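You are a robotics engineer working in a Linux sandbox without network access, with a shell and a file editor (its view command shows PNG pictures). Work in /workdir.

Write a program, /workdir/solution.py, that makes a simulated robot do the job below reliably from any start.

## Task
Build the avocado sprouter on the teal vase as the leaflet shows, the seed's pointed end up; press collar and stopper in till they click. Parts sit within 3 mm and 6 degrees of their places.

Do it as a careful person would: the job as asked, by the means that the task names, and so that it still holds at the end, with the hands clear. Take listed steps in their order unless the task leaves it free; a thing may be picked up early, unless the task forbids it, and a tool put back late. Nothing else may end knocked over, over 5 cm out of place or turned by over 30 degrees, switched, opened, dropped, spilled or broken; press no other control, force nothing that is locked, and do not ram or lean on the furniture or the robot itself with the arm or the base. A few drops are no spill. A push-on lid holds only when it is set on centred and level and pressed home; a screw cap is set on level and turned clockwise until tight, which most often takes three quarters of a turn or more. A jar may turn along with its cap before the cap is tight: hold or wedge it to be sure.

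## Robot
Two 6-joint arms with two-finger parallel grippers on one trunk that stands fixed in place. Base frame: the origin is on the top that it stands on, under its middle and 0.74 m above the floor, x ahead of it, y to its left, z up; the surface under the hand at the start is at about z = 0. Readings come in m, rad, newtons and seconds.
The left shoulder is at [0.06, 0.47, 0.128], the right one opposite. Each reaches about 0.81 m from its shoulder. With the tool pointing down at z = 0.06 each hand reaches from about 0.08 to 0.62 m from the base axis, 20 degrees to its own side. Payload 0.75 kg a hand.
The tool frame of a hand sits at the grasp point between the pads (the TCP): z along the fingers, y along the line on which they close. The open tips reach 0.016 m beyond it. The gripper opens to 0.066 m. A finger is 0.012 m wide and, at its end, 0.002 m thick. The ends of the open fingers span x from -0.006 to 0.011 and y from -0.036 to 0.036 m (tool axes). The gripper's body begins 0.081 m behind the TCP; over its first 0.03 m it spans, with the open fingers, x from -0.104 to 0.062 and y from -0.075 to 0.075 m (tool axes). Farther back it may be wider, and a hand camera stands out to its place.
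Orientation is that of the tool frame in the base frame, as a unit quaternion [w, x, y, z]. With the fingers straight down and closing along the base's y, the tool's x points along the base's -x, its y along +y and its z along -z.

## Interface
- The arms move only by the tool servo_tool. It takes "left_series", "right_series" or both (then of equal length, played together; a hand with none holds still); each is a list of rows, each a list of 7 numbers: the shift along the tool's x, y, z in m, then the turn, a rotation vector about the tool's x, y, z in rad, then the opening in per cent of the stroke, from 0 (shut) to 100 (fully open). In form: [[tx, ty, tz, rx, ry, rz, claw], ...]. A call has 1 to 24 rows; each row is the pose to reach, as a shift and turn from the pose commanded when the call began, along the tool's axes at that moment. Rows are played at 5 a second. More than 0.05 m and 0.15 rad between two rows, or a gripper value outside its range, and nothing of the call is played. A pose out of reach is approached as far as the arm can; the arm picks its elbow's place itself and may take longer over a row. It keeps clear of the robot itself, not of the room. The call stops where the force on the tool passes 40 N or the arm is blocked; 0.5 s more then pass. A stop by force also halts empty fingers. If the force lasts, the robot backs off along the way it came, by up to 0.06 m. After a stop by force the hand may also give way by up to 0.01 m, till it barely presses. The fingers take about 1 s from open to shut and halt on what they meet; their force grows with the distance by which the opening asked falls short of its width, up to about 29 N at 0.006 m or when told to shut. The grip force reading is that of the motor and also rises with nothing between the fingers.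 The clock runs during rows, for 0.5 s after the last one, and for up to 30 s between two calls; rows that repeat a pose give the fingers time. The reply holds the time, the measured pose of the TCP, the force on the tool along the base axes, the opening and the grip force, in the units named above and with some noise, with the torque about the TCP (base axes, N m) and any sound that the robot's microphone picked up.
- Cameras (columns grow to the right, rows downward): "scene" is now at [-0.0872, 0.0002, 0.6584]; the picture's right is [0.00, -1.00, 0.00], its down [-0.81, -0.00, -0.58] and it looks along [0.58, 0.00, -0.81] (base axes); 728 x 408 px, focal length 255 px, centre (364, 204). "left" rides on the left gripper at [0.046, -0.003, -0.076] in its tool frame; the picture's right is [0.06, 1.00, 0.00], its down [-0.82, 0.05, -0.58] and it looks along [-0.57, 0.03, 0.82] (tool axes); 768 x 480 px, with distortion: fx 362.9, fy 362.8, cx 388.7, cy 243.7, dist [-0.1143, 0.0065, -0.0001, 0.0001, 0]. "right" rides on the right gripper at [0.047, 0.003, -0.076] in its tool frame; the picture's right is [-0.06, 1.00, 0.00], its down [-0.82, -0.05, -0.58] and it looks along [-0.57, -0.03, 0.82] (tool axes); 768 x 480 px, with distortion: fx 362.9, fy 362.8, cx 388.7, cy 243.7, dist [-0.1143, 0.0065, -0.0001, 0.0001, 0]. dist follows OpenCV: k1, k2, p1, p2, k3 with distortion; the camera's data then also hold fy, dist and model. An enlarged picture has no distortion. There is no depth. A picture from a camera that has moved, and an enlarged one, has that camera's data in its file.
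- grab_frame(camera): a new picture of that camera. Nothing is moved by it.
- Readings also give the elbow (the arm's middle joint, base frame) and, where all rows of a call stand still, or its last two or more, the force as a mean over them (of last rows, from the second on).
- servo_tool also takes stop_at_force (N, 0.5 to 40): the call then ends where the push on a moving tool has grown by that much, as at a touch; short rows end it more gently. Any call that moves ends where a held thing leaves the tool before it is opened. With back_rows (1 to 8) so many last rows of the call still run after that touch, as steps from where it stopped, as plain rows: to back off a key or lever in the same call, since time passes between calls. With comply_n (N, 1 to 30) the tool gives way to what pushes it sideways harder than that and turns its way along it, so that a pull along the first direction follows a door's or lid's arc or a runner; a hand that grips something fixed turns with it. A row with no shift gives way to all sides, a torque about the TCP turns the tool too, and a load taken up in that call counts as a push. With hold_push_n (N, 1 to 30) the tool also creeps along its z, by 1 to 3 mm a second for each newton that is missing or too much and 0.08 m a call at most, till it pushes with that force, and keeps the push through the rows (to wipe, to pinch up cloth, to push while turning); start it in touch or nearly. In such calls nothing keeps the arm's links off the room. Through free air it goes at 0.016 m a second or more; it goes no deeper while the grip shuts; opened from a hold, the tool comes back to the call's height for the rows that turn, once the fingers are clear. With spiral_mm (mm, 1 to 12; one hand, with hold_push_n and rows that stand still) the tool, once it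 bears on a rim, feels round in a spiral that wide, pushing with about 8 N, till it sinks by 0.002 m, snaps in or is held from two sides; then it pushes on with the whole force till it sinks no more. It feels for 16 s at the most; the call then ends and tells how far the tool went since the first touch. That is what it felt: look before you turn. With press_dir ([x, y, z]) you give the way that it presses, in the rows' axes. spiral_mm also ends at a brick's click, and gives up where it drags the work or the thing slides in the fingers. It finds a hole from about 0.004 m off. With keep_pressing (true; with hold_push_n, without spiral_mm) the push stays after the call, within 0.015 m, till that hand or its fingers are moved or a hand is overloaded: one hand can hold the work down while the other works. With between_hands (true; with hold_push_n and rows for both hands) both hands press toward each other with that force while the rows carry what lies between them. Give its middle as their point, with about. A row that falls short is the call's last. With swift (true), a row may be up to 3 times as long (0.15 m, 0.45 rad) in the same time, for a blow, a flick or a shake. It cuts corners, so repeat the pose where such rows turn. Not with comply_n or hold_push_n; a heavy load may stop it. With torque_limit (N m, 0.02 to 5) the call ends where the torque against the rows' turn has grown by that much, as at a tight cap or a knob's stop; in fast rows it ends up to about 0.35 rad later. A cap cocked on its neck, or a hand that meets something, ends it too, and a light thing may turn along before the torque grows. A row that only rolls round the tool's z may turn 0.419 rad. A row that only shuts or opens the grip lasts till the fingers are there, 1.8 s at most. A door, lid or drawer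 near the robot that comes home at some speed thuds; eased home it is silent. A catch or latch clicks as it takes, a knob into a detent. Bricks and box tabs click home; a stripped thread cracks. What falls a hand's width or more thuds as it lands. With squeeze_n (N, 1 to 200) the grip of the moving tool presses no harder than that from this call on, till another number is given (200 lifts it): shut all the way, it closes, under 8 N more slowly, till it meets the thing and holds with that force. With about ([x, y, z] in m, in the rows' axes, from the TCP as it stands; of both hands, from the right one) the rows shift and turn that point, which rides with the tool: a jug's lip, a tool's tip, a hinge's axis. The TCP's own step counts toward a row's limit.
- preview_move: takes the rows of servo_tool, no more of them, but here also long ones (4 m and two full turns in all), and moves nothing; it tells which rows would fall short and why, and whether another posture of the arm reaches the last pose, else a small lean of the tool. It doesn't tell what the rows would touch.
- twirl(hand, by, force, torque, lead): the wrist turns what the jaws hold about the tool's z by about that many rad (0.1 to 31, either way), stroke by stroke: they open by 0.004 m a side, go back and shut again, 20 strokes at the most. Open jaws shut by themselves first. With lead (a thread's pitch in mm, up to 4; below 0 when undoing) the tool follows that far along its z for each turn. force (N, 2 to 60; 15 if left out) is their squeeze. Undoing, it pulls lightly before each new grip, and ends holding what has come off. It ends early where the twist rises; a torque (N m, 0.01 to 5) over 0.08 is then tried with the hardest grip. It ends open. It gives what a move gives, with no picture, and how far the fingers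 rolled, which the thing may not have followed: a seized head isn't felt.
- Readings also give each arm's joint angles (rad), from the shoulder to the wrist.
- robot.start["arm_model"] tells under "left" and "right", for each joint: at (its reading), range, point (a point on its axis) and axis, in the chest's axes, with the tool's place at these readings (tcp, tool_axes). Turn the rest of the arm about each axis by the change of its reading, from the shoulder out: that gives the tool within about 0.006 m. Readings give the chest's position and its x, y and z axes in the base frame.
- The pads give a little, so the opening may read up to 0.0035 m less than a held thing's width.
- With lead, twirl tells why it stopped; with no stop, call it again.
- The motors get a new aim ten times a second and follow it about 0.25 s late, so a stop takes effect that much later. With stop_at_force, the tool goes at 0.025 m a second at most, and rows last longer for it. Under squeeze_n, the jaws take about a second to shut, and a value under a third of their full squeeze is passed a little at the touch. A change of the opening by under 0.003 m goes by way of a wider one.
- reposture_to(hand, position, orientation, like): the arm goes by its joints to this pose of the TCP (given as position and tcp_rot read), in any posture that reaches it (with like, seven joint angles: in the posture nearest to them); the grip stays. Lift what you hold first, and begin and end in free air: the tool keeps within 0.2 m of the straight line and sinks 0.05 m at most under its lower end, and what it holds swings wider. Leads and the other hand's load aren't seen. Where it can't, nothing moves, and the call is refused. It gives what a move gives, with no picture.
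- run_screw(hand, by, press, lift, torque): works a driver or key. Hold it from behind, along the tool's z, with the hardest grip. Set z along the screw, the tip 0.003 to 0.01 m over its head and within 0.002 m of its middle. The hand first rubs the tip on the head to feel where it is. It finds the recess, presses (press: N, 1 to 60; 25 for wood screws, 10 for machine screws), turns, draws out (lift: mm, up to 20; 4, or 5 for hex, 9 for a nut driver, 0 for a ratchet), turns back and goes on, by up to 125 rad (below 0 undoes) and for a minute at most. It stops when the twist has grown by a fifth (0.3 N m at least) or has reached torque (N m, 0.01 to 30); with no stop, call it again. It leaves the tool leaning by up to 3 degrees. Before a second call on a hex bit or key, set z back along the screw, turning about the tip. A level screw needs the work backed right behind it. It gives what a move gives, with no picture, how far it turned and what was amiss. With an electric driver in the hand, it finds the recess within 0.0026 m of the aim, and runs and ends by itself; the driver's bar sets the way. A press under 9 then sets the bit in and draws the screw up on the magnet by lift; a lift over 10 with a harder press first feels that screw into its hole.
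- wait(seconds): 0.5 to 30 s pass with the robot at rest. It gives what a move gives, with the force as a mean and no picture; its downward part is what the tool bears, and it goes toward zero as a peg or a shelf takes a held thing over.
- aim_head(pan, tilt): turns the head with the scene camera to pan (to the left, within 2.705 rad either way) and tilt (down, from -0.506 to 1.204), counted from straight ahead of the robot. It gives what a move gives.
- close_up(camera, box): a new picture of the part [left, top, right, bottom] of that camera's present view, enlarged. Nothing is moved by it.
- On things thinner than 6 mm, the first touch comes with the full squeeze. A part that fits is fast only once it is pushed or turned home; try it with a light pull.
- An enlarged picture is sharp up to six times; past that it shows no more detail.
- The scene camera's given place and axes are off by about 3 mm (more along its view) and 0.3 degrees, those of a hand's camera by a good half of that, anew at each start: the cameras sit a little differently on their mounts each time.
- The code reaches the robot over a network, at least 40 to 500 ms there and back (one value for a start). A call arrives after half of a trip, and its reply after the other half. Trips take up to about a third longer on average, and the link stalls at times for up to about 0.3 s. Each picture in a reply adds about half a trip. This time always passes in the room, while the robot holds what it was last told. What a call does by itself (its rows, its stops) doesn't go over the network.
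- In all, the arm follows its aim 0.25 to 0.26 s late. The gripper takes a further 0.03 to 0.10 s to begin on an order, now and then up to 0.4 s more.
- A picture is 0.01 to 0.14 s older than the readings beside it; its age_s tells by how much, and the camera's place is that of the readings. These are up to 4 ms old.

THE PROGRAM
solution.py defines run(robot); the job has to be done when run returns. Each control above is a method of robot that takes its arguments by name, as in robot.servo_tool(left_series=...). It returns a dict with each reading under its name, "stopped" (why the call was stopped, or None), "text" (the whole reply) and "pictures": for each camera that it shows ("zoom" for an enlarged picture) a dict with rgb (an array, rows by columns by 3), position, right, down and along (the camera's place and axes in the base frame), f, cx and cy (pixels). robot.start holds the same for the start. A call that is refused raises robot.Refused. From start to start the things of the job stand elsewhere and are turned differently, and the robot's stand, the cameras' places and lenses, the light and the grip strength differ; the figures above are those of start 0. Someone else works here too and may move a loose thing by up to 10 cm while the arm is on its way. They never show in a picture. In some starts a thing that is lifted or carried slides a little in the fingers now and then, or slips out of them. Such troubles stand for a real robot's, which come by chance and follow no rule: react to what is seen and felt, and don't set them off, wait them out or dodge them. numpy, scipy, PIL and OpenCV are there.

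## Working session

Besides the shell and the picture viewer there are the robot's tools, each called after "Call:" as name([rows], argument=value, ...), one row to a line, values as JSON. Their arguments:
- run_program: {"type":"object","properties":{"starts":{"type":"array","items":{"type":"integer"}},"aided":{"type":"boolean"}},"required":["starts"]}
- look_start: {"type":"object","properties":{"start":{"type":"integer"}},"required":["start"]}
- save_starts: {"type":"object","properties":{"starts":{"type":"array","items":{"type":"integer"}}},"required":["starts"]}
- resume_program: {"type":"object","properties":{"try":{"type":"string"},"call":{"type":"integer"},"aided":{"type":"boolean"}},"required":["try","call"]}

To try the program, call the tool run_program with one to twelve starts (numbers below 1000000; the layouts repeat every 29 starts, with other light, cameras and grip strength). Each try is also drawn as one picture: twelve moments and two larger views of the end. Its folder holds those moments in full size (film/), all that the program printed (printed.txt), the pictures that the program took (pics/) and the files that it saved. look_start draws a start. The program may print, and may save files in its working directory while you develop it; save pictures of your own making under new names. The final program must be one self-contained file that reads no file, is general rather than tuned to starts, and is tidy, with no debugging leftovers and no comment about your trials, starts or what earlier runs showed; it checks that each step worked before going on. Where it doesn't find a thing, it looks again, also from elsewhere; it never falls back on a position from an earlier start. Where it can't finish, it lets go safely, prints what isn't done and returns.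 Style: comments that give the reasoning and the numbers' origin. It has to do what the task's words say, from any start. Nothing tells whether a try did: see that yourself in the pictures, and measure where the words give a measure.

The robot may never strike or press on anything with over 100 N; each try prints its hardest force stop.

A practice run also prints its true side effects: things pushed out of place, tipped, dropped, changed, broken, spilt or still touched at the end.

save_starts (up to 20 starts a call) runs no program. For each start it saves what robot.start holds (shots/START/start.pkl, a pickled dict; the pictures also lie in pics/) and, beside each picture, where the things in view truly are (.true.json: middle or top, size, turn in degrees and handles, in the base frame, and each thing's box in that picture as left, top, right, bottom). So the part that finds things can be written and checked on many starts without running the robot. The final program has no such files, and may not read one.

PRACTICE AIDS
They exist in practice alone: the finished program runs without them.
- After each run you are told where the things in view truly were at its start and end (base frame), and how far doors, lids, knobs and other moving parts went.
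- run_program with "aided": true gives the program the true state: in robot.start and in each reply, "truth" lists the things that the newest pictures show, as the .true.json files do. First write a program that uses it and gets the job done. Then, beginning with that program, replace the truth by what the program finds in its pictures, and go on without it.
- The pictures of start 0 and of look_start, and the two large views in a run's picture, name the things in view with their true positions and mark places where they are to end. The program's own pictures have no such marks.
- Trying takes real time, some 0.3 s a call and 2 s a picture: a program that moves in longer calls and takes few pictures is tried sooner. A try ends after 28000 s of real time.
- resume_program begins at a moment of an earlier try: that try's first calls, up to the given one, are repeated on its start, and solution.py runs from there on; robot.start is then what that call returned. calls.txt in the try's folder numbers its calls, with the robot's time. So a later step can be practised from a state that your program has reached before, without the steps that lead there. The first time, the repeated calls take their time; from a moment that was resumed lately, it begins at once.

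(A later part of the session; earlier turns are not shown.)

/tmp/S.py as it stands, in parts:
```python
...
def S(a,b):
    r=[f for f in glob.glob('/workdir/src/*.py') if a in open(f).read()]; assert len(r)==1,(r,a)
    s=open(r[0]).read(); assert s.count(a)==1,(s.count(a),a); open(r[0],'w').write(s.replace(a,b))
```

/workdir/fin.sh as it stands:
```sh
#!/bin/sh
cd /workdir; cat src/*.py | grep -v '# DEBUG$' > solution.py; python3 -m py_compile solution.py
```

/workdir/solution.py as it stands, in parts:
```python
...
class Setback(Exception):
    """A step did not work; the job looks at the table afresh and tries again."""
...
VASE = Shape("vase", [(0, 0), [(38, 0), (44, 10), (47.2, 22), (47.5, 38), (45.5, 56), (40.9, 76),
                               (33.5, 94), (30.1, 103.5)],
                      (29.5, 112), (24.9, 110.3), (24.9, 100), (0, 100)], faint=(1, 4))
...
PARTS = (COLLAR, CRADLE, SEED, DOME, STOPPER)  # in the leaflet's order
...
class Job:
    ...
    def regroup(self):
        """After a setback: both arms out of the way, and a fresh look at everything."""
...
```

```bash
cd /workdir; cat src/10_geometry.py src/20_shapes.py; head -30 src/22_sections.py | cut -c1-110; tail -32 src/22_sections.py
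```

```text
"""Builds the avocado sprouter on its vase: collar, cradle, seed, dome and stopper.

The head finds everything on the table, and the wood's grain calibrates the soft arms. Each part
is found by fitting its outline to pictures: where it lies, how it sits in the fingers, and how
it sits on the vase afterwards. The catches of collar and stopper are pressed until they are heard
to click. After any setback the arms stand clear, and the work goes on from a fresh look.
"""

from collections import Counter, namedtuple
from contextlib import suppress
from copy import copy
from functools import partial
from itertools import product

import cv2
import numpy as np
from scipy.spatial.transform import Rotation

MM = 0.001
DEG = np.pi / 180
UP = np.array([0.0, 0.0, 1.0])
LEVEL = np.eye(3)[:2]


class Setback(Exception):
    """A step did not work; the job looks at the table afresh and tries again."""


class Slid(Setback):
    """The held part has shifted in the fingers; only its move needs planning again."""


# ------------------------------------------------------------------ geometry

def turn(vector):
    """Rotation matrices of rotation vectors."""
    vector = np.asarray(vector, float)
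    return Rotation.from_rotvec(vector.reshape(-1, 3)).as_matrix().reshape(vector.shape + (3,))


def turn_vector(matrix):
    return Rotation.from_matrix(matrix).as_rotvec()


def about_y(angle):
    return turn(np.multiply.outer(angle, [0.0, 1.0, 0.0]))


def about_z(angle):
    return turn(np.multiply.outer(angle, UP))


def apply(matrices, vectors):
    return np.einsum("...ij,...j->...i", matrices, vectors)


def length(vectors):
    return np.linalg.norm(vectors, axis=-1)


def unit(vectors):
    return vectors / np.maximum(length(vectors), 1e-12)[..., None]


def angle_between(a, b):
    return np.arctan2(length(np.cross(a, b)), a @ b)


def swing(a, b):
    """The smallest rotation that takes direction a to direction b."""
    axis = np.cross(a, b)
    if length(axis) < 1e-9:
        axis = np.cross(a, np.eye(3)[np.argmin(np.abs(a))])
    return turn(unit(axis) * angle_between(a, b))


def heading(angle):
    """Level unit vectors, counted from straight ahead towards the left."""
    return np.stack([np.cos(angle), np.sin(angle), 0 * angle], -1)


def bearing(vector):
    return np.arctan2(vector[1], vector[0])


def on_plane(origin, rays, z=0.0):
    """Where rays meet the level plane at height z."""
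    return origin + rays * ((z - origin[..., 2]) / np.minimum(rays[..., 2], -1e-3))[..., None]


def level_grid(low, count, step, z=0.0):
    """Points of a level grid; rows run along x and columns along y."""
    x, y = np.meshgrid(low[0] + step * np.arange(count[0]),
                       low[1] + step * np.arange(count[1]), indexing="ij")
    return np.stack([x, y, np.full_like(x, z)], -1)


# ------------------------------------------------------------------ pictures

def sample(image, pixels):
    """Interpolated values at a 2-D array of (column, row) places; zero outside."""
    return cv2.remap(image, pixels.astype(np.float32), None, cv2.INTER_LINEAR)


def blur(image, sigma):
    return cv2.GaussianBlur(image, (0, 0), sigma)


def disc(radius):
    return cv2.getStructuringElement(cv2.MORPH_ELLIPSE, (2 * int(radius) + 1,) * 2)


def grown(mask, radius):
    return cv2.dilate(np.uint8(mask), disc(radius)) > 0


class View:
    """A picture with its camera; p and R are replaced by the calibrated pose."""

    def __init__(self, picture):
        self.rgb = picture["rgb"]
        self.log = np.log(self.rgb.astype(np.float32) + 12)  # the offset tames grain in the dark
        self.p = np.array(picture["position"], float)
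        axes = np.array([picture[key] for key in ("right", "down", "along")]).T
        self.R = Rotation.from_matrix(axes).as_matrix()
        self.focal = np.array([picture["f"], picture.get("fy", picture["f"])])
        self.centre = np.array([picture["cx"], picture["cy"]]) - 0.5
        self.radial = np.array(picture.get("dist", np.zeros(5)))[[0, 1, 4]]
        self.size = np.array(self.rgb.shape[1::-1])
        # 1 where the picture can be used: off its border and not behind the fingers.
        self.open = np.zeros(self.rgb.shape[:2], np.float32)
        self.open[3:-3, 3:-3] = 1

    def _stretch(self, xy):
        # The lens polynomial folds back far outside the picture, hence the cap.
        r2 = np.minimum((xy * xy).sum(-1, keepdims=True), 3.0)
        return 1 + r2 * (self.radial[0] + r2 * (self.radial[1] + r2 * self.radial[2]))

    def project(self, points, pose=None):
        p, R = pose or (self.p, self.R)
        local = (points - p) @ R
        xy = local[..., :2] / np.maximum(local[..., 2:], 1e-3)
        if self.radial.any():
            xy = xy * self._stretch(xy)
        return xy * self.focal + self.centre

    def rays(self, pixels):
        seen = (np.asarray(pixels, float) - self.centre) / self.focal
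        xy = seen
        for _ in range(12):
            xy = seen / self._stretch(xy)
        return unit(np.concatenate([xy, np.ones_like(xy[..., :1])], -1)) @ self.R.T

    def scale(self, point):
        """Pixels per metre at a point."""
        return self.focal[0] / max((point - self.p) @ self.R[:, 2], 0.02)

    def narrowed(self, point, share):
        """The same picture, for a thing at this point that has only this share of its width."""
        view = copy(self)
        view.focal = self.focal * [share, 1]
        view.centre = self.centre + self.project(point) - view.project(point)
        return view

    def shows(self, points):
        if not len(points):
            return np.zeros(0, bool)
        return sample(self.open, self.project(points[None]))[0] > 0.99

    def covered(self, points):
        """The pixels inside the outline of a cloud of points."""
        pixels = np.clip(self.project(np.reshape(points, (-1, 3))), -5000, 5000)
        mask = np.zeros(self.open.shape, np.uint8)
        return cv2.fillConvexPoly(mask, cv2.convexHull(np.int32(pixels.round())), 1) > 0


# ------------------------------------------------------------------ the parts

class Shape:
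    """A turned part. Its half section is a closed run of strokes of (radius, height) in mm,
    from the foot up the outside; a stroke is smooth, and strokes meet in visible creases."""

    def __init__(self, name, strokes, faint=(), glass=False):
        self.name, self.glass = name, glass
        strokes = [np.array(stroke, float).reshape(-1, 2) * MM for stroke in strokes]
        self.section = np.concatenate(strokes)
        self.radius, self.height = self.section.max(0)
        # Stacked drums (radius, low, high) that hold the part, for keeping clear of it.
        outside = self.section[:np.argmax(self.section[:, 1]) + 1]
        levels = np.linspace(0, self.height, 2 + int(self.height / 0.025))
        self.drums = [(np.interp(np.linspace(low, high, 9), *outside.T[::-1]).max(), low, high)
                      for low, high in zip(levels, levels[1:])]
        ends = [stroke[:1] for stroke in strokes[1:] + strokes[:1]]
        self.flanks = [self._flank(np.concatenate(pair)) for pair in zip(strokes, ends)]
        # Inner walls have an outline only in glass.
        self.flanks = [flank for flank in self.flanks if glass or flank[1][:, 0].max() > 0]
        self.creases = [stroke[0] for i, stroke in enumerate(strokes)
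                        if stroke[0, 0] > 0 and i not in faint]

    def _flank(self, corners):
        """Points and outward normals along one stroke."""
        sides = np.diff(corners, axis=0)
        run = np.r_[0, np.cumsum(length(sides))]
        count = max(1, int(run[-1] / (self.radius / 14)))
        at = (np.arange(count) + 0.5) * run[-1] / count
        normals = unit(sides[:, ::-1] * [1, -1])
        middles = (run[1:] + run[:-1]) / 2
        return (np.stack([np.interp(at, run, c) for c in corners.T], -1),
                unit(np.stack([np.interp(at, middles, c) for c in normals.T], -1)))

    def edges(self, eye):
        """Points on the creases and the outline seen from eye, and the way across each edge."""
        ring = heading(np.linspace(0, 2 * np.pi, 72, endpoint=False))
        reach, ahead = np.hypot(*eye[:2]) + 1e-9, bearing(eye)
        points, across = [], []
        for radius, height in self.creases:
            points.append(ring * radius + UP * height)
            across.append(unit(np.cross(np.cross(UP, ring), eye - points[-1])))
        for place, normal in self.flanks:
            # The outline is where the surface turns away from the eye. It is sought round
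            # the axis where it runs lengthwise, and along the section where it runs round.
            level = (normal * place).sum(1) - normal[:, 1] * eye[2]
            cosine = level / (reach * normal[:, 0] + 1e-12)
            rows = np.flatnonzero(np.abs(cosine) < 1)
            found = [(place[rows], normal[rows], heading(ahead + side * np.arccos(cosine[rows])))
                     for side in (-1, 1)]
            facing = np.outer(normal[:, 0], ring @ eye) - level[:, None]
            rows, columns = np.nonzero(facing[1:] * facing[:-1] < 0)
            share = facing[rows, columns] / (facing[rows, columns] - facing[rows + 1, columns])
            found.append((place[rows] + share[:, None] * (place[rows + 1] - place[rows]),
                          unit(normal[rows] + normal[rows + 1]), ring[columns]))
            for at, out, way in found:
                points.append(way * at[:, :1] + UP * at[:, 1:])
                across.append(way * out[:, :1] + UP * out[:, 1:])
        return np.concatenate(points), np.concatenate(across)

    def hides(self, points, eye):
        """Whether the wall lies between each point and the eye (ray against cone, side by side)."""
        if self.glass:
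            return np.zeros(len(points), bool)
        way = unit(eye - points)
        r0, z0 = self.section.T
        dr, dz = (np.roll(self.section, -1, 0) - self.section).T
        dz = np.where(np.abs(dz) < 1e-6, 1e-6, dz)
        start, growth = r0 + (points[:, 2:] - z0) * dr / dz, way[:, 2:] * dr / dz
        a = (way[:, :2] ** 2).sum(1, keepdims=True) - growth ** 2
        b = (way[:, :2] * points[:, :2]).sum(1, keepdims=True) - start * growth
        c = (points[:, :2] ** 2).sum(1, keepdims=True) - start ** 2
        square = b * b - a * c
        hidden = np.zeros(len(points), bool)
        for side in (-1, 1):
            far = (-b + side * np.sqrt(np.abs(square))) / (a + 1e-12)
            share = (points[:, 2:] + far * way[:, 2:] - z0) / dz
            # Grazing hits are the outline itself, not something in front of it.
            steep = square > (0.2 * (r0 + share * dr)) ** 2 * (1 + (dr / dz) ** 2)
            hidden |= (steep & (far > 0.3 * MM) & (share >= 0) & (share <= 1)).any(1)
        return hidden


class Body:
    """A part with the middle of its foot at p and its axis pointing to its top."""

    def __init__(self, shape, p, axis=UP, score=0.0):
        self.shape, self.p, self.axis = shape, np.array(p, float), unit(np.array(axis, float))
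        self.score = float(score)  # the share of its edges that the pictures confirmed

    def at(self, height):
        return self.p + self.axis * height

    @property
    def middle(self):
        return self.at(self.shape.height / 2)

    def carried(self, p, R):
        """The body, given in the frame (p, R), in the frame outside."""
        return Body(self.shape, p + R @ self.p, R @ self.axis, self.score)

    def within(self, p, R):
        """The body in the frame (p, R)."""
        return self.carried(-R.T @ p, R.T)

    def surface(self):
        ring = heading(np.arange(24) * np.pi / 12) @ swing(UP, self.axis).T
        section = self.shape.section[:, None]
        return (self.p + section[..., :1] * ring + section[..., 1:] * self.axis).reshape(-1, 3)

    def hides(self, points, eye):
        R = swing(UP, self.axis)
        return self.shape.hides((points - self.p) @ R, (eye - self.p) @ R)

    def facing(self, eye):
        """The edges that the body itself does not hide from the eye."""
        R = swing(UP, self.axis)
        points, across = self.shape.edges((eye - self.p) @ R)
        keep = ~self.shape.hides(points, (eye - self.p) @ R)
        return self.p + points[keep] @ R.T, across[keep] @ R.T

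    def edges(self, view, others=()):
        """The edges that this view can show."""
        points, across = self.facing(view.p)
        keep = view.shows(points)
        for body in others:
            keep[keep] = ~body.hides(points[keep], view.p)
        return points[keep], across[keep]

    def share_seen(self, view, others=()):
        return len(self.edges(view, others)[0]) / max(len(self.facing(view.p)[0]), 1)


# The kit's half sections, measured in calibrated pictures from several sides.
VASE = Shape("vase", [(0, 0), [(38, 0), (44, 10), (47.2, 22), (47.5, 38), (45.5, 56), (40.9, 76),
                               (33.5, 94), (30.1, 103.5)],
                      (29.5, 112), (24.9, 110.3), (24.9, 100), (0, 100)], faint=(1, 4))
COLLAR = Shape("collar", [(20.6, 0), (22.4, 0), (24.3, 2), (24.3, 8.3), (28.9, 8.3), (28.8, 22),
                          (21.6, 22), (20.6, 21.2)], faint=(3, 6))
CRADLE = Shape("cradle", [(4, 0), (18.7, 0), (20, 1.5), (20, 8.8), (23.6, 8.8), (23.6, 17.9),
                          (22.8, 19), (19.6, 19), (13, 6), (4, 6)], faint=(2, 3))
SEED = Shape("seed", [(0, 0), [(7.6, 0), (11.9, 2.5), (15.1, 7), (16.7, 13), (17.15, 19),
                               (16.25, 26), (13.9, 33), (9.9, 39), (5, 43), (2, 44.1)],
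                      (0, 44.4)], faint=(1,))
DOME = Shape("dome", [(24.4, 0), [(27.5, 0), (27.5, 51), (26.9, 55), (24.1, 63), (17.8, 70)],
                      (11.1, 75), (11.1, 83), (8.1, 83),
                      [(8.1, 73.3), (15.6, 68), (21.4, 62), (23.7, 54), (24.3, 50)]],
             faint=(2,), glass=True)
STOPPER = Shape("stopper", [(0, 0), (6.1, 0), (7.4, 2), (7.4, 9.1), (13, 9.1), (13, 21.1), (11, 23),
                            (0, 23)], faint=(2, 3))
PARTS = (COLLAR, CRADLE, SEED, DOME, STOPPER)  # in the leaflet's order
CLICKING = (COLLAR, STOPPER)
# Two parts can also lie aslant: the stopper on the edges of plug and cap, the dome on its shoulder.
SLANTS = {STOPPER: 38 * DEG, DOME: -20 * DEG}
# What centres each part, and how high its foot then stands over that thing's foot.
SEATS = {COLLAR: (VASE, 103.5 * MM), CRADLE: (COLLAR, 13.2 * MM), SEED: (CRADLE, 6 * MM),
         DOME: (CRADLE, 8.8 * MM), STOPPER: (DOME, 73.9 * MM)}
# How far down each part the fingertips reach: 2 mm short of the rim that it sinks into,
# and on the dome well down its straight wall, for its tapering shoulder gives no hold.
TIP_HEIGHTS = {COLLAR: 11 * MM, CRADLE: 10.8 * MM, SEED: 15.2 * MM, DOME: 25 * MM,
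               STOPPER: 11.3 * MM}
            self.members[shape] = Body(shape, self.members[support].at(height))
        self.section = np.concatenate([shape.section + body.p[1:]
                                       for shape, body in self.members.items()])

    def edges(self, eye):
        # The seed stands loose in its bowl, so it is no guide to where the rest is.
        found = [(body.p, *shape.edges(eye - body.p))
                 for shape, body in self.members.items() if shape is not SEED]
        return (np.concatenate([p + points for p, points, _ in found]),
                np.concatenate([across for _, _, across in found]))

    def hides(self, points, eye):
        return np.any([body.hides(points, eye) for body in self.members.values()], 0)


def seated(body, seat, share=0.76):
    """Whether a part is within this share of the task's 3 mm and 6 degrees; the rest is room
    for the error of measuring."""
    shift, lean = length(body.middle - seat.middle), angle_between(body.axis, UP)
    return shift < share * 3 * MM and lean < share * 6 * DEG


def slippage(shape):
    """How far a carried part may slide down, beyond the usual margins, and still be held.
    Only the dome has such a length of straight wall above the pads."""
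    return 30 * MM * (shape is DOME)


def plug_depth(shape):
    """How far below its support's top a seated part's foot is."""
    support, height = SEATS[shape]
    return support.height - height
```

```bash
cd /workdir; cat src/30_fit.py src/70_survey.py
```

```text
# ------------------------------------------------------------------ fitting parts to pictures

FOUND = 0.45  # a part's score is 0.6 to 1 where it is, and under 0.3 on the bare table
SURE = 0.75  # among other things' edges, a chance match can come up to about this
FINEST = 0.3 * MM  # about how true the parts' sections are
# Directions spread evenly over the sphere by the golden angle, some 16 degrees apart.
ALL_WAYS = about_z(np.arange(160) * 137.5 * DEG) @ about_y(np.arccos(np.linspace(-1, 1, 160))) @ UP


def score_of(body):
    return body.score


def edge_pixels(view, points, across):
    """Where edge points show, and the way that their edges run in the picture."""
    pixels = view.project(points)
    ahead = view.project(points + 1e-4 * np.cross(across, unit(view.p - points)))
    return pixels, unit(ahead - pixels)


def slide(bodies, view, reach, others=(), plane=LEVEL):
    """Each body moved in a plane, by up to reach, to where most of its edges meet one that
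    runs the same way. This is good to a millimetre or two, which is near enough for fit."""
    shrink = min(1.0, 1.3 / (view.scale(bodies[0].middle) * MM))
    small, usable = (cv2.resize(image, None, fx=shrink, fy=shrink, interpolation=cv2.INTER_AREA)
                     for image in (view.log, view.open))
    down, right = np.gradient(blur(small, 0.6), axis=(0, 1))
    # Squared as complex numbers, slopes are the same whichever side of the edge is brighter.
    ways = ((down - 1j * right) ** 2).sum(2) * (cv2.erode(usable, disc(2)) > 0.99)
    # An edge counts by how it stands out from the slopes beside it, so a soft shadow's hardly does.
    steep = np.abs(ways)
    ways *= np.clip(steep / (blur(steep, 1.5) + 1e-9) - 0.8, 0, 1) / (steep + 0.04 ** 2)
    field = blur(np.dstack([ways.real, ways.imag]).astype(np.float32), 1.3)
    count = 2 * int(reach / (1.3 * MM)) + 1
    shifts = level_grid([-reach, -reach], (count, count), 2 * reach / (count - 1))
    shifts = shifts.reshape(-1, 3)[:, :2] @ plane
    moved = []
    for body in bodies:
        points, across = (part[::2] for part in body.edges(view, others))
        if len(points) > 8:
            along = (edge_pixels(view, points, across)[1] @ [1, 1j]) ** 2
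            found = sample(field, (view.project(points + shifts[:, None]) + 0.5) * shrink - 0.5)
            match = (found[..., 0] @ along.real + found[..., 1] @ along.imag) / len(points)
            body = Body(body.shape, body.p + shifts[np.argmax(match)], body.axis, match.max())
        moved.append(body)
    return moved


def edge_offsets(view, points, across, reach):
    """How far (m) across each edge point the picture's nearest good edge lies, and its weight."""
    pixels, along = edge_pixels(view, points, across)
    normal = along[:, ::-1] * [1, -1]
    gain = ((view.project(points + 1e-4 * across) - pixels) * normal).sum(1) / 1e-4
    spread = np.maximum(reach * np.abs(gain), 0.8)
    half = int(np.clip(2.2 * np.median(spread), 14, 45)) + 5
    steps = np.arange(-half, half + 1)
    line = pixels[:, None] + steps[:, None] * normal[:, None]
    run = int(np.clip(np.median(np.abs(gain)) * MM, 2, 4))  # about a millimetre either way
    colour = np.mean([sample(view.log, line + k * along[:, None]) for k in range(-run, run + 1)], 0)
    # The wider slope is taken off, so that soft shadows and wood grain count for little.
    kernel = np.array([[0.15, 0.2, -0.35, -0.55, 0, 0.55, 0.35, -0.2, -0.15]], np.float32)
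    strength = length(cv2.filter2D(colour, -1, kernel))
    usable = cv2.erode(sample(view.open, line), np.ones((1, 9), np.uint8)) > 0.99
    before, here, after = strength[:, 3:-5], strength[:, 4:-4], strength[:, 5:-3]
    # The kernel rings beside a strong edge; only the strongest answer within 4 px is a peak.
    highest = cv2.dilate(strength, np.ones((1, 9), np.uint8))[:, 4:-4]
    peak = (here >= before) & (here > after) & (here > 0.55 * highest) & usable[:, 4:-4]
    noise = np.percentile(here, 30) + 0.002
    clear = here ** 4 / (here ** 4 + (3.5 * noise) ** 4)
    worth = peak * clear * np.exp(-0.5 * (steps[4:-4] / spread[:, None]) ** 2)
    best = np.arange(len(points)), np.argmax(worth * here ** 0.3, 1)
    bend = np.minimum(before[best] + after[best] - 2 * here[best], -1e-6)
    offset = steps[4:-4][best[1]] + np.clip((before[best] - after[best]) / (2 * bend), -1, 1)
    return offset / gain, peak[best] * clear[best]


def edge_width(window, scale):
    """How far (m) an edge may miss and still count; never much under a pixel."""
    return max(window / 2, 0.7 / scale)


def fit(guess, views, shift, lean, reach=2.5 * MM, others=()):
    """Pull a body onto its edges in the views. shift (m) and lean (rad) tell how far the
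    guess may be off along and about the base axes; as matrices, along their columns."""
    slack = np.zeros((6, 6))
    for block, given in ((slice(0, 3), shift), (slice(3, 6), lean)):
        slack[block, block] = given if np.ndim(given) == 2 else np.eye(3) * given
    body, state = Body(guess.shape, guess.p, guess.axis), np.zeros(6)
    for window in np.geomspace(reach, FINEST, 6):
        rows, misses, weights, widths = [], [], [], []
        for view in views:
            points, across = body.edges(view, others)
            if len(points) < 8:
                continue
            miss, weight = edge_offsets(view, points, across, window)
            rows.append(np.c_[across, np.cross(points - body.middle, across)] @ slack)
            misses.append(miss)
            weights.append(weight)
            widths.append(np.full(len(miss), edge_width(window, view.scale(body.middle))))
        if not rows:
            return body
        rows, misses, weights, widths = map(np.concatenate, (rows, misses, weights, widths))
        step = np.zeros(6)
        for _ in range(5):
            trust = weights / (1 + ((misses - rows @ step) / widths) ** 2)
            # Neighbouring points err together, so about nine of them count as one.
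            weighted = rows.T * trust / (3 * widths) ** 2
            step = np.linalg.solve(weighted @ rows + np.eye(6), weighted @ misses - state)
        state += step
        change = slack @ state
        axis = turn(change[3:]) @ guess.axis
        score = np.mean(weights * (np.abs(misses - rows @ step) < 1.6 * widths))
        body = Body(guess.shape, guess.middle + change[:3] - axis * guess.shape.height / 2,
                    axis, score)
    return body


def refit(guess, views, shift, lean, tips, others=(), plane=LEVEL):
    """Like fit, but the part may also have slid in a plane and tipped by one of the rotation
    vectors tips. That is believed only where it fits clearly better."""
    found = fit(guess, views, shift, lean, others=others)
    tipped = [Body(guess.shape, guess.middle - axis * guess.shape.height / 2, axis)
              for axis in turn(tips) @ guess.axis]
    tipped = sorted(slide(tipped, views[0], 12 * MM, others, plane), key=score_of)[-3:]
    rival = max((fit(body, views, 2.5 * shift, 2.5 * lean, others=others) for body in tipped),
                key=score_of)
    log("      refit", round(found.score, 2), round(rival.score, 2))  # DEBUG
    return rival if rival.score > found.score + 0.07 else found


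def vouched(body, view, others):
    """The body with a stricter score, for telling whether it is there at all. An edge that
    another thing explains proves nothing, and a few edges alone would fit almost anything."""
    points, across = body.edges(view, others)
    scale = view.scale(body.middle)
    for other in others:
        rest = [thing for thing in others if thing is not other]
        theirs = view.project(other.edges(view, rest)[0])
        own = (length(view.project(points)[:, None] - theirs) > 1.5 * MM * scale).all(1)
        points, across = points[own], across[own]
    if len(points) < 8:
        return Body(body.shape, body.p, body.axis)
    miss, weight = edge_offsets(view, points, across, FINEST)
    hits = weight @ (np.abs(miss) < 1.6 * edge_width(FINEST, scale))
    due = max(len(points), 0.5 * len(body.facing(view.p)[0]))
    # About a fifth of the edges of glass are too faint to show.
    return Body(body.shape, body.p, body.axis, hits / (due * (0.82 if body.shape is DOME else 1)))


def tumbled(usual, placed, view, reach, others):
    """The usual fit of a part, unless the view shows that it has come to rest on something, any
    way up. placed gives it with an axis and a height; its size in the view tells that better."""
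    if usual.score > SURE:
        return usual
    guesses = [placed(axis, lift) for axis in ALL_WAYS for lift in (0, 10 * MM)]
    guesses = sorted(slide(guesses, view, reach, others), key=score_of)[-10:]
    slack = swing(UP, unit(view.p - usual.middle)) * [2 * MM, 2 * MM, 6 * MM]
    for _ in range(2):
        guesses = [fit(body, [view], slack, 8 * DEG, others=others) for body in guesses]
        guesses = sorted(guesses, key=score_of)[-4:]
    rival = vouched(guesses[-1], view, others)
    log("    any way", [round(b.score, 2) for b in guesses], round(rival.score, 2))  # DEBUG
    if rival.score > max(usual.score, FOUND) + 0.12:  # DEBUG
        note("  tumbled", usual.shape.name, round(usual.score, 2), round(rival.score, 2), np.round(rival.axis, 2), truth(rival))  # DEBUG
    # Among so many poses one fits a little better by chance; a true one does much better.
    return rival if rival.score > max(usual.score, FOUND) + 0.12 else usual


# ------------------------------------------------------------------ finding things from above

# Lowest and highest tint of each thing against the wood's. Cork has the wood's own tint.
TINTS = {VASE: [(-9, -1.0), (-0.52, 0.2)], CRADLE: [(-0.2, 0.42), (0.2, 9)],
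         SEED: [(0.11, -0.2), (0.42, 0.6)], DOME: [(-0.5, -0.45), (-0.18, -0.04)],
         STOPPER: [(0.46, -0.7), (9, 0.5)], "paper": [(-0.42, -0.75), (-0.12, -0.22)]}


def tinted(view, thing):
    tint, bright = tints(view)
    low, high = TINTS[thing]
    mask = np.uint8(bright & ((tint - view.wood > low) & (tint - view.wood < high)).all(2))
    # Where two colours meet, a seam of two or three pixels has the tints in between.
    return cv2.morphologyEx(mask, cv2.MORPH_OPEN, disc(2)) > 0


def stitch(views):
    """Pictures from one eye as a single one that looks straight down, a pixel to the
    millimetre of table. In it every level circle or rectangle keeps its form."""
    cells, total, weight = level_grid(MAP_LOW, MAP_COUNT, MM), 0, 0
    for view in views:
        pixels = view.project(cells)
        inside = cv2.distanceTransform(np.uint8(view.open), cv2.DIST_L1, 3)
        share = sample(inside, pixels)[..., None] ** 2
        total, weight = total + share * sample(np.float32(view.rgb), pixels), weight + share
    eye = views[0].p
    row, column = (eye[:2] - MAP_LOW) / MM + 0.5
    plan = View({"rgb": total / np.maximum(weight, 1e-6), "position": eye, "right": [0, 1, 0],
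                 "down": [1, 0, 0], "along": -UP, "f": eye[2] / MM, "cx": column, "cy": row})
    plan.open *= weight[..., 0] > 1
    plan.cells = cells
    return plan


def off_robot(plan, arms):
    """The part of the plan that the mast and the parked arms leave free."""
    x, y = plan.cells[..., 0], plan.cells[..., 1]
    free = (plan.open > 0) & (x > -0.062) & (np.hypot(np.maximum(x, 0), y) > POLE_FOOT + 4 * MM)
    for arm in arms:
        inward = np.maximum((arm.shoulder[1] - y) * np.sign(arm.shoulder[1]), 0)
        free &= np.hypot(np.maximum(x - arm.shoulder[0], 0), inward) > ARM_FOOT + 5 * MM
    return free


def find_leaflet(plan, free):
    """The middle of the front edge of the largest sheet of paper, and the sheet's axes."""
    count, labels, stats, _ = cv2.connectedComponentsWithStats(
        np.uint8(grown(tinted(plan, "paper") & free, 4)))
    best = 1 + np.argmax(stats[1:, cv2.CC_STAT_AREA]) if count > 1 else 0
    if not best or stats[best, cv2.CC_STAT_AREA] < 12000:  # twice the dome's, which is as pale
        return None
    # Only what lies in long runs counts, so a dome in front of the sheet is not taken for it.
    points = plan.cells[::2, ::2][labels[::2, ::2] == best]
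    best = (0, 0, 0)
    for angle in np.arange(-30, 30, 0.5) * DEG:
        counts = np.bincount(np.int32(points @ heading(angle) / (4 * MM)) + 100, minlength=9)
        jumps = counts[2:] - counts[:-2]
        best = max(best, (jumps.max(), angle, (np.argmax(jumps) - 98.5) * 4 * MM))
    R = about_z(best[1])
    local = points @ R - [best[2], 0, 0]
    ends = np.percentile(local[(local[:, 0] > 0) & (local[:, 0] < 0.02), 1], [1, 99])
    return R @ [best[2] - 3 * MM, ends.mean(), 0], R


def open_table(plan, room):
    """The part of the plan that neither the robot nor any thing found so far covers."""
    free = off_robot(plan, room.arms) & (room.wall_gap(plan.cells) > 0)
    outlines = [body.surface() for body in room.bodies.values()]
    if room.leaflet is not None:
        run = LEAFLET_TOP / np.tan(LEAFLET_SLOPE)
        corners = [(x, side * LEAFLET_WIDTH / 2, z) for x, z in ((0, 0), (run, LEAFLET_TOP))
                   for side in (-1.04, 1.04)]
        outlines.append(room.leaflet[0] + corners @ room.leaflet[1].T)
    for points in outlines:
        free &= ~grown(plan.covered(points), 6)
    return free


def find_tray(plan, free):
    """The rectangle of the tray's size that has the most edge along all four of its sides."""
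    shade = cv2.resize(plan.log.mean(2), None, fx=0.5, fy=0.5, interpolation=cv2.INTER_AREA)
    slopes = np.dstack(np.gradient(shade)) * free[::2, ::2, None]
    size, (tall, wide) = shade.shape[::-1], np.int32((TRAY_HALF - 2 * MM) / (2 * MM))
    best = (0.02, None)  # bare wood gives about half of this
    for angle in np.arange(-90, 90, 2.0):
        warp = cv2.getRotationMatrix2D((size[0] / 2, size[1] / 2), angle, 1)
        warp[1, 2] += (size[0] - size[1]) / 2
        turned = cv2.warpAffine(slopes, warp, (size[0],) * 2)[..., ::-1] @ np.float32(warp[:, :2].T)
        edges = np.minimum(np.abs(turned), 0.08)
        upright = cv2.blur(edges[..., 0], (3, 2 * tall))
        level = cv2.blur(edges[..., 1], (2 * wide, 3))
        sides = [np.roll(upright, wide, 1), np.roll(upright, -wide, 1),
                 np.roll(level, tall, 0), np.roll(level, -tall, 0)]
        _, score, _, at = cv2.minMaxLoc(np.abs(np.prod(sides, 0)) ** 0.25)
        if score > best[0]:
            # On average, the edges that show best are at the height of the tray's floor.
            ray = plan.rays(2 * cv2.invertAffineTransform(warp) @ [*at, 1] + 0.5)
            best = (score, (on_plane(plan.p, ray, TRAY_FLOOR) * [1, 1, 0], about_z(-angle * DEG)))
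    log("tray", round(best[0], 3))  # DEBUG
    return best[1]


def resting(shape, view, pixel, room, axis=UP, lift=0.0):
    """The part on the ground, or so far over it, with this axis and its middle at this pixel."""
    height = lift + ((shape.section - [0, shape.height / 2]) @ [length(axis[:2]), -axis[2]]).max()
    middle = on_plane(view.p, view.rays(pixel), height)
    middle = on_plane(view.p, view.rays(pixel), height + room.floor(middle))
    return Body(shape, middle - axis * shape.height / 2, axis)


def spots(plan, shape, room):
    """The pixels where the part's middle may be, the likeliest first."""
    free = open_table(plan, room)
    if shape in TINTS:
        evidence = np.float32(tinted(plan, shape) & free)
    else:
        # The collar is what has edges much sharper than the grain and is nothing else.
        free &= np.abs(room.beyond_tray(plan.cells) + 2 * MM) > 10 * MM
        slope = length(np.dstack(np.gradient(blur(plan.log.mean(2), 0.8))))
        evidence = np.float32(np.clip((slope - 0.02) / 0.03, 0, 1) * free)
    width = (int(1.6 * shape.radius / MM) | 1,) * 2
    for _ in range(3):
        _, share, _, pixel = cv2.minMaxLoc(cv2.blur(cv2.blur(evidence, width), width))
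        log("  spot", shape.name, round(share, 2))  # DEBUG
        if share < 0.05:
            return
        yield pixel
        cv2.circle(evidence, pixel, width[0], 0, -1)
```

```bash
cd /workdir; cat src/50_calib.py; cat /tmp/S.py
```

```text
# ------------------------------------------------------------------ calibration on the wood grain

MAP_LOW, MAP_COUNT = np.array([-0.1, -0.64]), (840, 1180)  # the table, in cells of 1 mm
SCENE_DOUBT = np.repeat([3 * MM, 0.3 * DEG], 3)  # the scene camera's, from the data sheet

Record = namedtuple("Record", "arm read rays places firm whiten")


def tints(view):
    """Red over green and green over blue as logarithms, which shade leaves alone, and where
    the picture is bright enough to tell them."""
    colour = blur(view.rgb.astype(np.float32), 1.0) + 2
    return np.log(colour[..., :2] / colour[..., 1:]), (colour.max(2) > 42) & (view.open > 0)


def wood_tint(view, places):
    """The tint that this camera gives the table; colours are judged against it."""
    tint, bright = tints(view)
    values = sample(np.dstack([tint, bright]).astype(np.float32), view.project(places[None]))[0]
    values = values[values[:, 2] > 0.99, :2]
    return np.median(values, 0) if len(values) > 50 else None


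def on_map(image, places):
    return sample(image, (places[..., 1::-1] - np.float32(MAP_LOW[::-1])) / MM)


def grain(view, wood, cells, pose=None):
    """The wood's grain as seen at the cells of a millimetre grid, and where it is seen."""
    pixels = view.project(cells, pose)
    seen = (sample(wood, pixels) > 0.99).astype(np.float32)

    def mean(image, width):
        return blur(image * seen, width) / np.maximum(blur(seen, width), 1e-3)

    # The grain's lines lie some 8 mm apart; shadows are broader and noise is finer.
    shade = sample(view.log.mean(2), pixels)
    lines = mean(shade, 1.2) - mean(shade, 5)
    return lines * seen / np.sqrt(mean(lines ** 2, 15) + 0.005 ** 2), seen


def bare_wood(view):
    tint, bright = tints(view)
    wood = bright & (np.abs(tint - view.wood) < [0.14, 0.3]).all(2)
    return cv2.erode(wood.astype(np.float32), np.ones((7, 7), np.uint8))


class Calibration:
    """The hands truly stand degrees off their readings. Matching the table's grain in hand
    pictures against the scene camera's map of it gives all cameras' and joints' errors."""

    def __init__(self, arms):
        self.arms = arms
        self.scene_errors = np.zeros(6)
        self.records = []
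        self.wood = {}  # by camera
        self.eye = self.lines = self.seen = self.bare = None

    def chart(self, plan, bare):
        """Make the map, from a picture that has not been corrected yet."""
        keep("chart", plan, bare)  # DEBUG
        self.eye = plan.p
        self.lines, self.seen = grain(plan, bare_wood(plan) * bare, plan.cells)
        self.bare = plan.cells[::8, ::8][self.seen[::8, ::8] > 0]

    def correct(self, view):
        """Give a picture of the scene camera its calibrated pose."""
        view.p, view.R = view.p + self.scene_errors[:3], turn(self.scene_errors[3:]) @ view.R
        view.wood = self.wood.get("scene")
        return view

    def _true_places(self, places, errors):
        """Where places on the map truly lie."""
        errors = errors[..., None, :]
        return on_plane(self.eye + errors[..., :3], apply(turn(errors[..., 3:]), places - self.eye))

    def drift(self, place):
        """How far the table's true place lies from this place on the map."""
        place = place[None] * [1, 1, 0]
        return (self._true_places(place, self.scene_errors) - place)[0]

    @staticmethod
    def _patch(pose):
        """A grid on the table below a hand camera."""
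        p, R = pose
        half = min(0.24, 1.4 * p[2])
        return level_grid(p[:2] + R[:2, 2] * p[2] - half, [int(2 * half / MM)] * 2, MM)

    def _search(self, view, wood, pivot, doubt):
        """The likeliest pose of a camera that is off about its TCP by doubt times 4 degrees and
        8 mm. One line of grain is much like the next, so thousands of random poses each climb
        to a better match of their own, and the worse ones drop out round by round."""
        cells = self._patch((view.p, view.R))
        lines = grain(view, wood, cells)[0] * on_map(self.seen, cells)
        chance = np.random.default_rng(len(self.records))
        picks = chance.permutation(np.flatnonzero(np.abs(lines) > 0.8))[:400]
        if len(picks) < 400:
            return view.p, view.R
        rays, signs = cells.reshape(-1, 3)[picks] - view.p, np.sign(lines.ravel()[picks])
        focus = view.p + rays.mean(0)  # turns about this point keep the middle of a match

        def poses(changes):
            R = turn(changes[:, 3:])
            return focus + changes[:, :3] + R @ (view.p - focus), R

        def likeness(changes, count):
            scores = []
            for batch in np.array_split(changes.reshape(-1, 6), 1 + changes.size // 12000):
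                p, R = map(np.float32, poses(batch))
                places = on_plane(p[:, None], np.float32(rays[:count]) @ np.swapaxes(R, 1, 2))
                scores.append(on_map(self.lines, places) @ signs[:count])
            return np.concatenate(scores).reshape(changes.shape[:-1])

        changes = chance.normal(size=(100000, 6)) * np.repeat([8 * MM, 4 * DEG], 3)
        changes *= doubt * np.linspace(0, 1.5, len(changes))[:, None] ** 0.25
        changes[:, :3] += np.cross(changes[:, 3:], focus - pivot) - self.drift(focus)
        changes = changes[np.argsort(-likeness(changes, 120))[:3000]]
        strides = np.outer(np.linspace(0, 1, 8), np.repeat([1.8 * MM, 0.6 * DEG], 3))
        while len(changes) > 1:
            brood = changes[:, None] + chance.normal(size=(len(changes), 8, 6)) * strides
            scores = likeness(brood, 400)
            better = np.argsort(-scores.max(1))[:int(0.6 * len(changes))]
            changes = brood[better, scores[better].argmax(1)]
        p, R = poses(changes)
        return p[0], R[0] @ view.R

    def _align(self, view, wood, pose):
        """Slide the picture onto the map. Gives how alike they then are and, for each tile of
        the table, a ray of the camera, its place on the map and how firmly the grain fixes it."""
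        p, R = pose
        for soften in (2.5, 1.2, 0.6):
            cells = self._patch((p, R))
            lines, seen = grain(view, wood, cells, (p, R))
            mine, theirs = (np.dstack([image, *np.gradient(image, MM)])
                            for image in (blur(lines, soften), blur(self.lines, soften)))
            theirs = np.dstack([theirs, self.seen])
            use = cv2.erode(seen, np.ones((5, 5), np.uint8))[::3, ::3] > 0
            if use.sum() < 600:
                return 0.0, None
            mine, rays = mine[::3, ::3][use], (cells[::3, ::3][use] - p) @ R
            for _ in range(8):
                way = rays @ R.T
                places = on_plane(p, way)
                there = on_map(theirs, places[None])[0]
                miss = mine[:, 0] - there[:, 0]
                weight = (there[:, 3] > 0.99) / (1 + (miss / 0.7) ** 2)
                rows = []
                for slope in (mine[:, 1:3], there[:, 1:3]):
                    slope = np.c_[slope, -(slope * way[:, :2]).sum(1) / way[:, 2]]
                    rows.append(np.c_[slope, np.cross(places - p, slope)])
                # Slopes that the two pictures do not share are noise. Left in, they would
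                # brake the slide along the grain, where the true slopes are slight.
                shared, odd = (rows[0] + rows[1]) / 2, (rows[0] - rows[1]) / 2
                firm, noise = (shared.T * weight) @ shared, (odd.T * weight) @ odd
                most = np.abs(np.linalg.eigvals(np.linalg.solve(firm + np.eye(6), noise))).max()
                step = np.linalg.solve(firm - noise * 0.85 / max(most, 0.85) + np.eye(6),
                                       shared.T @ (weight * miss))
                p, R = p + step[:3], turn(step[3:]) @ R
                if p[2] < 0.02 or length(p - pose[0]) > 0.06:
                    return 0.0, None
        if np.count_nonzero(weight) < 600:
            return 0.0, None
        tiles = np.unique(np.floor(places[:, :2] / (len(cells) * MM / 8)), axis=0,
                          return_inverse=True)[1].ravel()
        ties = []
        for tile in np.flatnonzero(np.bincount(tiles, weight > 0) > 40):
            at = (tiles == tile) & (weight > 0)
            if np.corrcoef(mine[at, 0], there[at, 0])[0, 1] < 0.7:
                continue
            firm = (mine[at, 1:3].T * weight[at]) @ there[at, 1:3]
            values, ways = np.linalg.eigh((firm + firm.T) / 2)
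            values = np.maximum(values, 0.01 * abs(values[1]))
            pull = (mine[at, 1:3] + there[at, 1:3]).T @ (weight * miss)[at] / 2
            place = places[at].mean(0)
            doubt = np.sqrt(4 / values + (0.15 * MM) ** 2)
            ties.append(((place - p) @ R, place + np.r_[ways @ (pull @ ways / values), 0],
                         (ways / doubt).T))
        if len(ties) < 6:
            return 0.0, None
        alike = np.corrcoef(mine[weight > 0, 0], there[weight > 0, 0])[0, 1]
        return alike, [np.array(column) for column in zip(*ties)]

    def learnt(self, arm):
        return sum(record.arm is arm for record in self.records)

    def learn(self, arm, view):
        """Add a hand picture to the calibration, if its grain is recognised."""
        keep("learn", arm.side, view, arm.mount, arm.remount)  # DEBUG
        if self.wood.get(arm.side) is None:
            self.wood[arm.side] = wood_tint(view, self.bare)
        view.wood = self.wood[arm.side]
        if view.wood is None:
            return
        wood = bare_wood(view)
        # Three pictures tie an arm down to a few millimetres.
        doubt = 1.0 if self.learnt(arm) < 3 else 0.3
        alike, ties = self._align(view, wood, self._search(view, wood, arm.pose[0], doubt))
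        log("learn", arm.side, round(alike, 2), len(ties[0]) if ties else 0, end=" ")  # DEBUG
        if alike < 0.7:  # a true match gives about 0.9
            log()  # DEBUG
            return
        rays, places, firm = ties
        # The joint model leaves about 0.3 mm and 0.05 degrees of each pose unexplained.
        nudges = np.diag([0.3 * MM] * 3 + [0.05 * DEG] * 3)[:, None]
        way = rays @ view.R.T
        loose = apply(firm, (on_plane(view.p + nudges[..., :3], apply(turn(nudges[..., 3:]), way))
                             - on_plane(view.p, way))[..., :2]).reshape(6, -1)
        values, ways = np.linalg.eigh(np.eye(loose.shape[1]) + loose.T @ loose)
        self.records.append(Record(arm, view.read, rays, places, firm,
                                   ways / np.sqrt(values) @ ways.T))
        # A match that is a whole line off leaves ten times the gaps that a true one does.
        while self.records and max(gaps := self._solve()) > 1.5:
            log("DROP", np.round(gaps, 1), end=" ")  # DEBUG
            del self.records[np.argmax(gaps)]
        p0, R0 = arm.camera(view.read)  # DEBUG
        log("moved", np.round((p0 - view.p) / MM, 1), np.round(turn_vector(R0 @ view.R.T) / DEG, 2), "rms", np.round(gaps[-1], 2), np.round(max(gaps), 2))  # DEBUG

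    def _misses(self, errors):
        """Per record and row of errors, the weighted gaps between its rays and their places."""
        own = dict(zip(self.arms, np.split(errors[:, 6:], 2, 1)))
        for arm, read, rays, places, firm, whiten in self.records:
            p, R = arm.camera(read, own[arm])
            gap = on_plane(p[:, None], rays @ np.swapaxes(R, 1, 2)) \
                - self._true_places(places, errors[:, :6])
            yield apply(firm, gap[..., :2]).reshape(len(errors), -1) @ whiten

    def _solve(self):
        """Fit all errors to all records; gives the mean gap that is left in each."""
        doubt = np.r_[SCENE_DOUBT, ARM_DOUBT, ARM_DOUBT]
        state = np.concatenate([self.scene_errors] + [arm.errors for arm in self.arms]) / doubt
        probes = np.r_[np.zeros((1, len(state))), np.eye(len(state)) * 1e-3]
        for _ in range(8):
            parts = list(self._misses((state + probes) * doubt))
            misses = np.concatenate(parts, 1)
            slopes = (misses[1:] - misses[0]) / 1e-3
            weighted = slopes / np.sqrt(1 + misses[0] ** 2)
            step = np.linalg.solve(weighted @ slopes.T + np.eye(len(state)),
                                   -weighted @ misses[0] - state)
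            state += step
            if np.abs(step).max() < 0.005:
                break
        self.scene_errors, *own = np.split(state * doubt, [6, 6 + len(ARM_DOUBT)])
        for arm, errors in zip(self.arms, own):
            arm.adopt(errors)
        return [np.sqrt(np.mean(part[0] ** 2)) for part in parts]
import glob
def S(a,b):
    r=[f for f in glob.glob('/workdir/src/*.py') if a in open(f).read()]; assert len(r)==1,(r,a)
    s=open(r[0]).read(); assert s.count(a)==1,(s.count(a),a); open(r[0],'w').write(s.replace(a,b))
```

```bash
cd /workdir; rm -rf dev/src_v4; cp -r src dev/src_v4; python3 - <<'E'
exec(open('/tmp/S.py').read())
S('''        self.clicks = 0  # catches that have snapped in and have not popped out again
''','''        self.clicks = 0  # catches that have snapped in and have not popped out again
        self.crashed = False  # whether something has been heard to break
''')
S('''            self.clicks = max(0, self.clicks + {"snap": 1, "pop": -1}.get(sound, 0))
''','''            self.clicks = max(0, self.clicks + {"snap": 1, "pop": -1}.get(sound, 0))
            self.crashed |= sound == "crash"
''')
S('''                elif upset:
                    self.regroup()
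                upset = False
''','''                elif upset:
                    self.regroup()
                    if self.link.crashed and any(map(room.lacks, (VASE, *PARTS))):
                        return Setback("a part was heard to break and is gone")
                upset = False
''')
S('''"""The robot's calls, with a refusal as a setback and with an ear on the catches."""''','''"""The robot's calls, with a refusal as a setback and with an ear on what is heard."""''')
E
./fin.sh; awk 'length>100' solution.py | wc -l; grep -nE "\b(log|note|show|truth|keep|snapshot|Spy)\(" solution.py; grep -n "DEBUG\|open(" solution.py; wc -l solution.py; python3 -m pyflakes solution.py 2>&1 | head; cp solution.py dev/final_b.py; df -h /workdir | tail -1
```

```text
0
122:        self.log = np.log(self.rgb.astype(np.float32) + 12)  # the offset tames grain in the dark
680:        self.note(link.start)
725:    def note(self, reply):
741:        self.note(self.link.call("servo_tool", **{self.side + "_series": rows}))
876:        self.note(self.link.call("wait", seconds=0.5))  # the arm creeps on after a move
909:    return np.log(colour[..., :2] / colour[..., 1:]), (colour.max(2) > 42) & (view.open > 0)
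2294 solution.py
python3.13: No module named pyflakes
/dev/vda        252G   33G   49G  41% /
```

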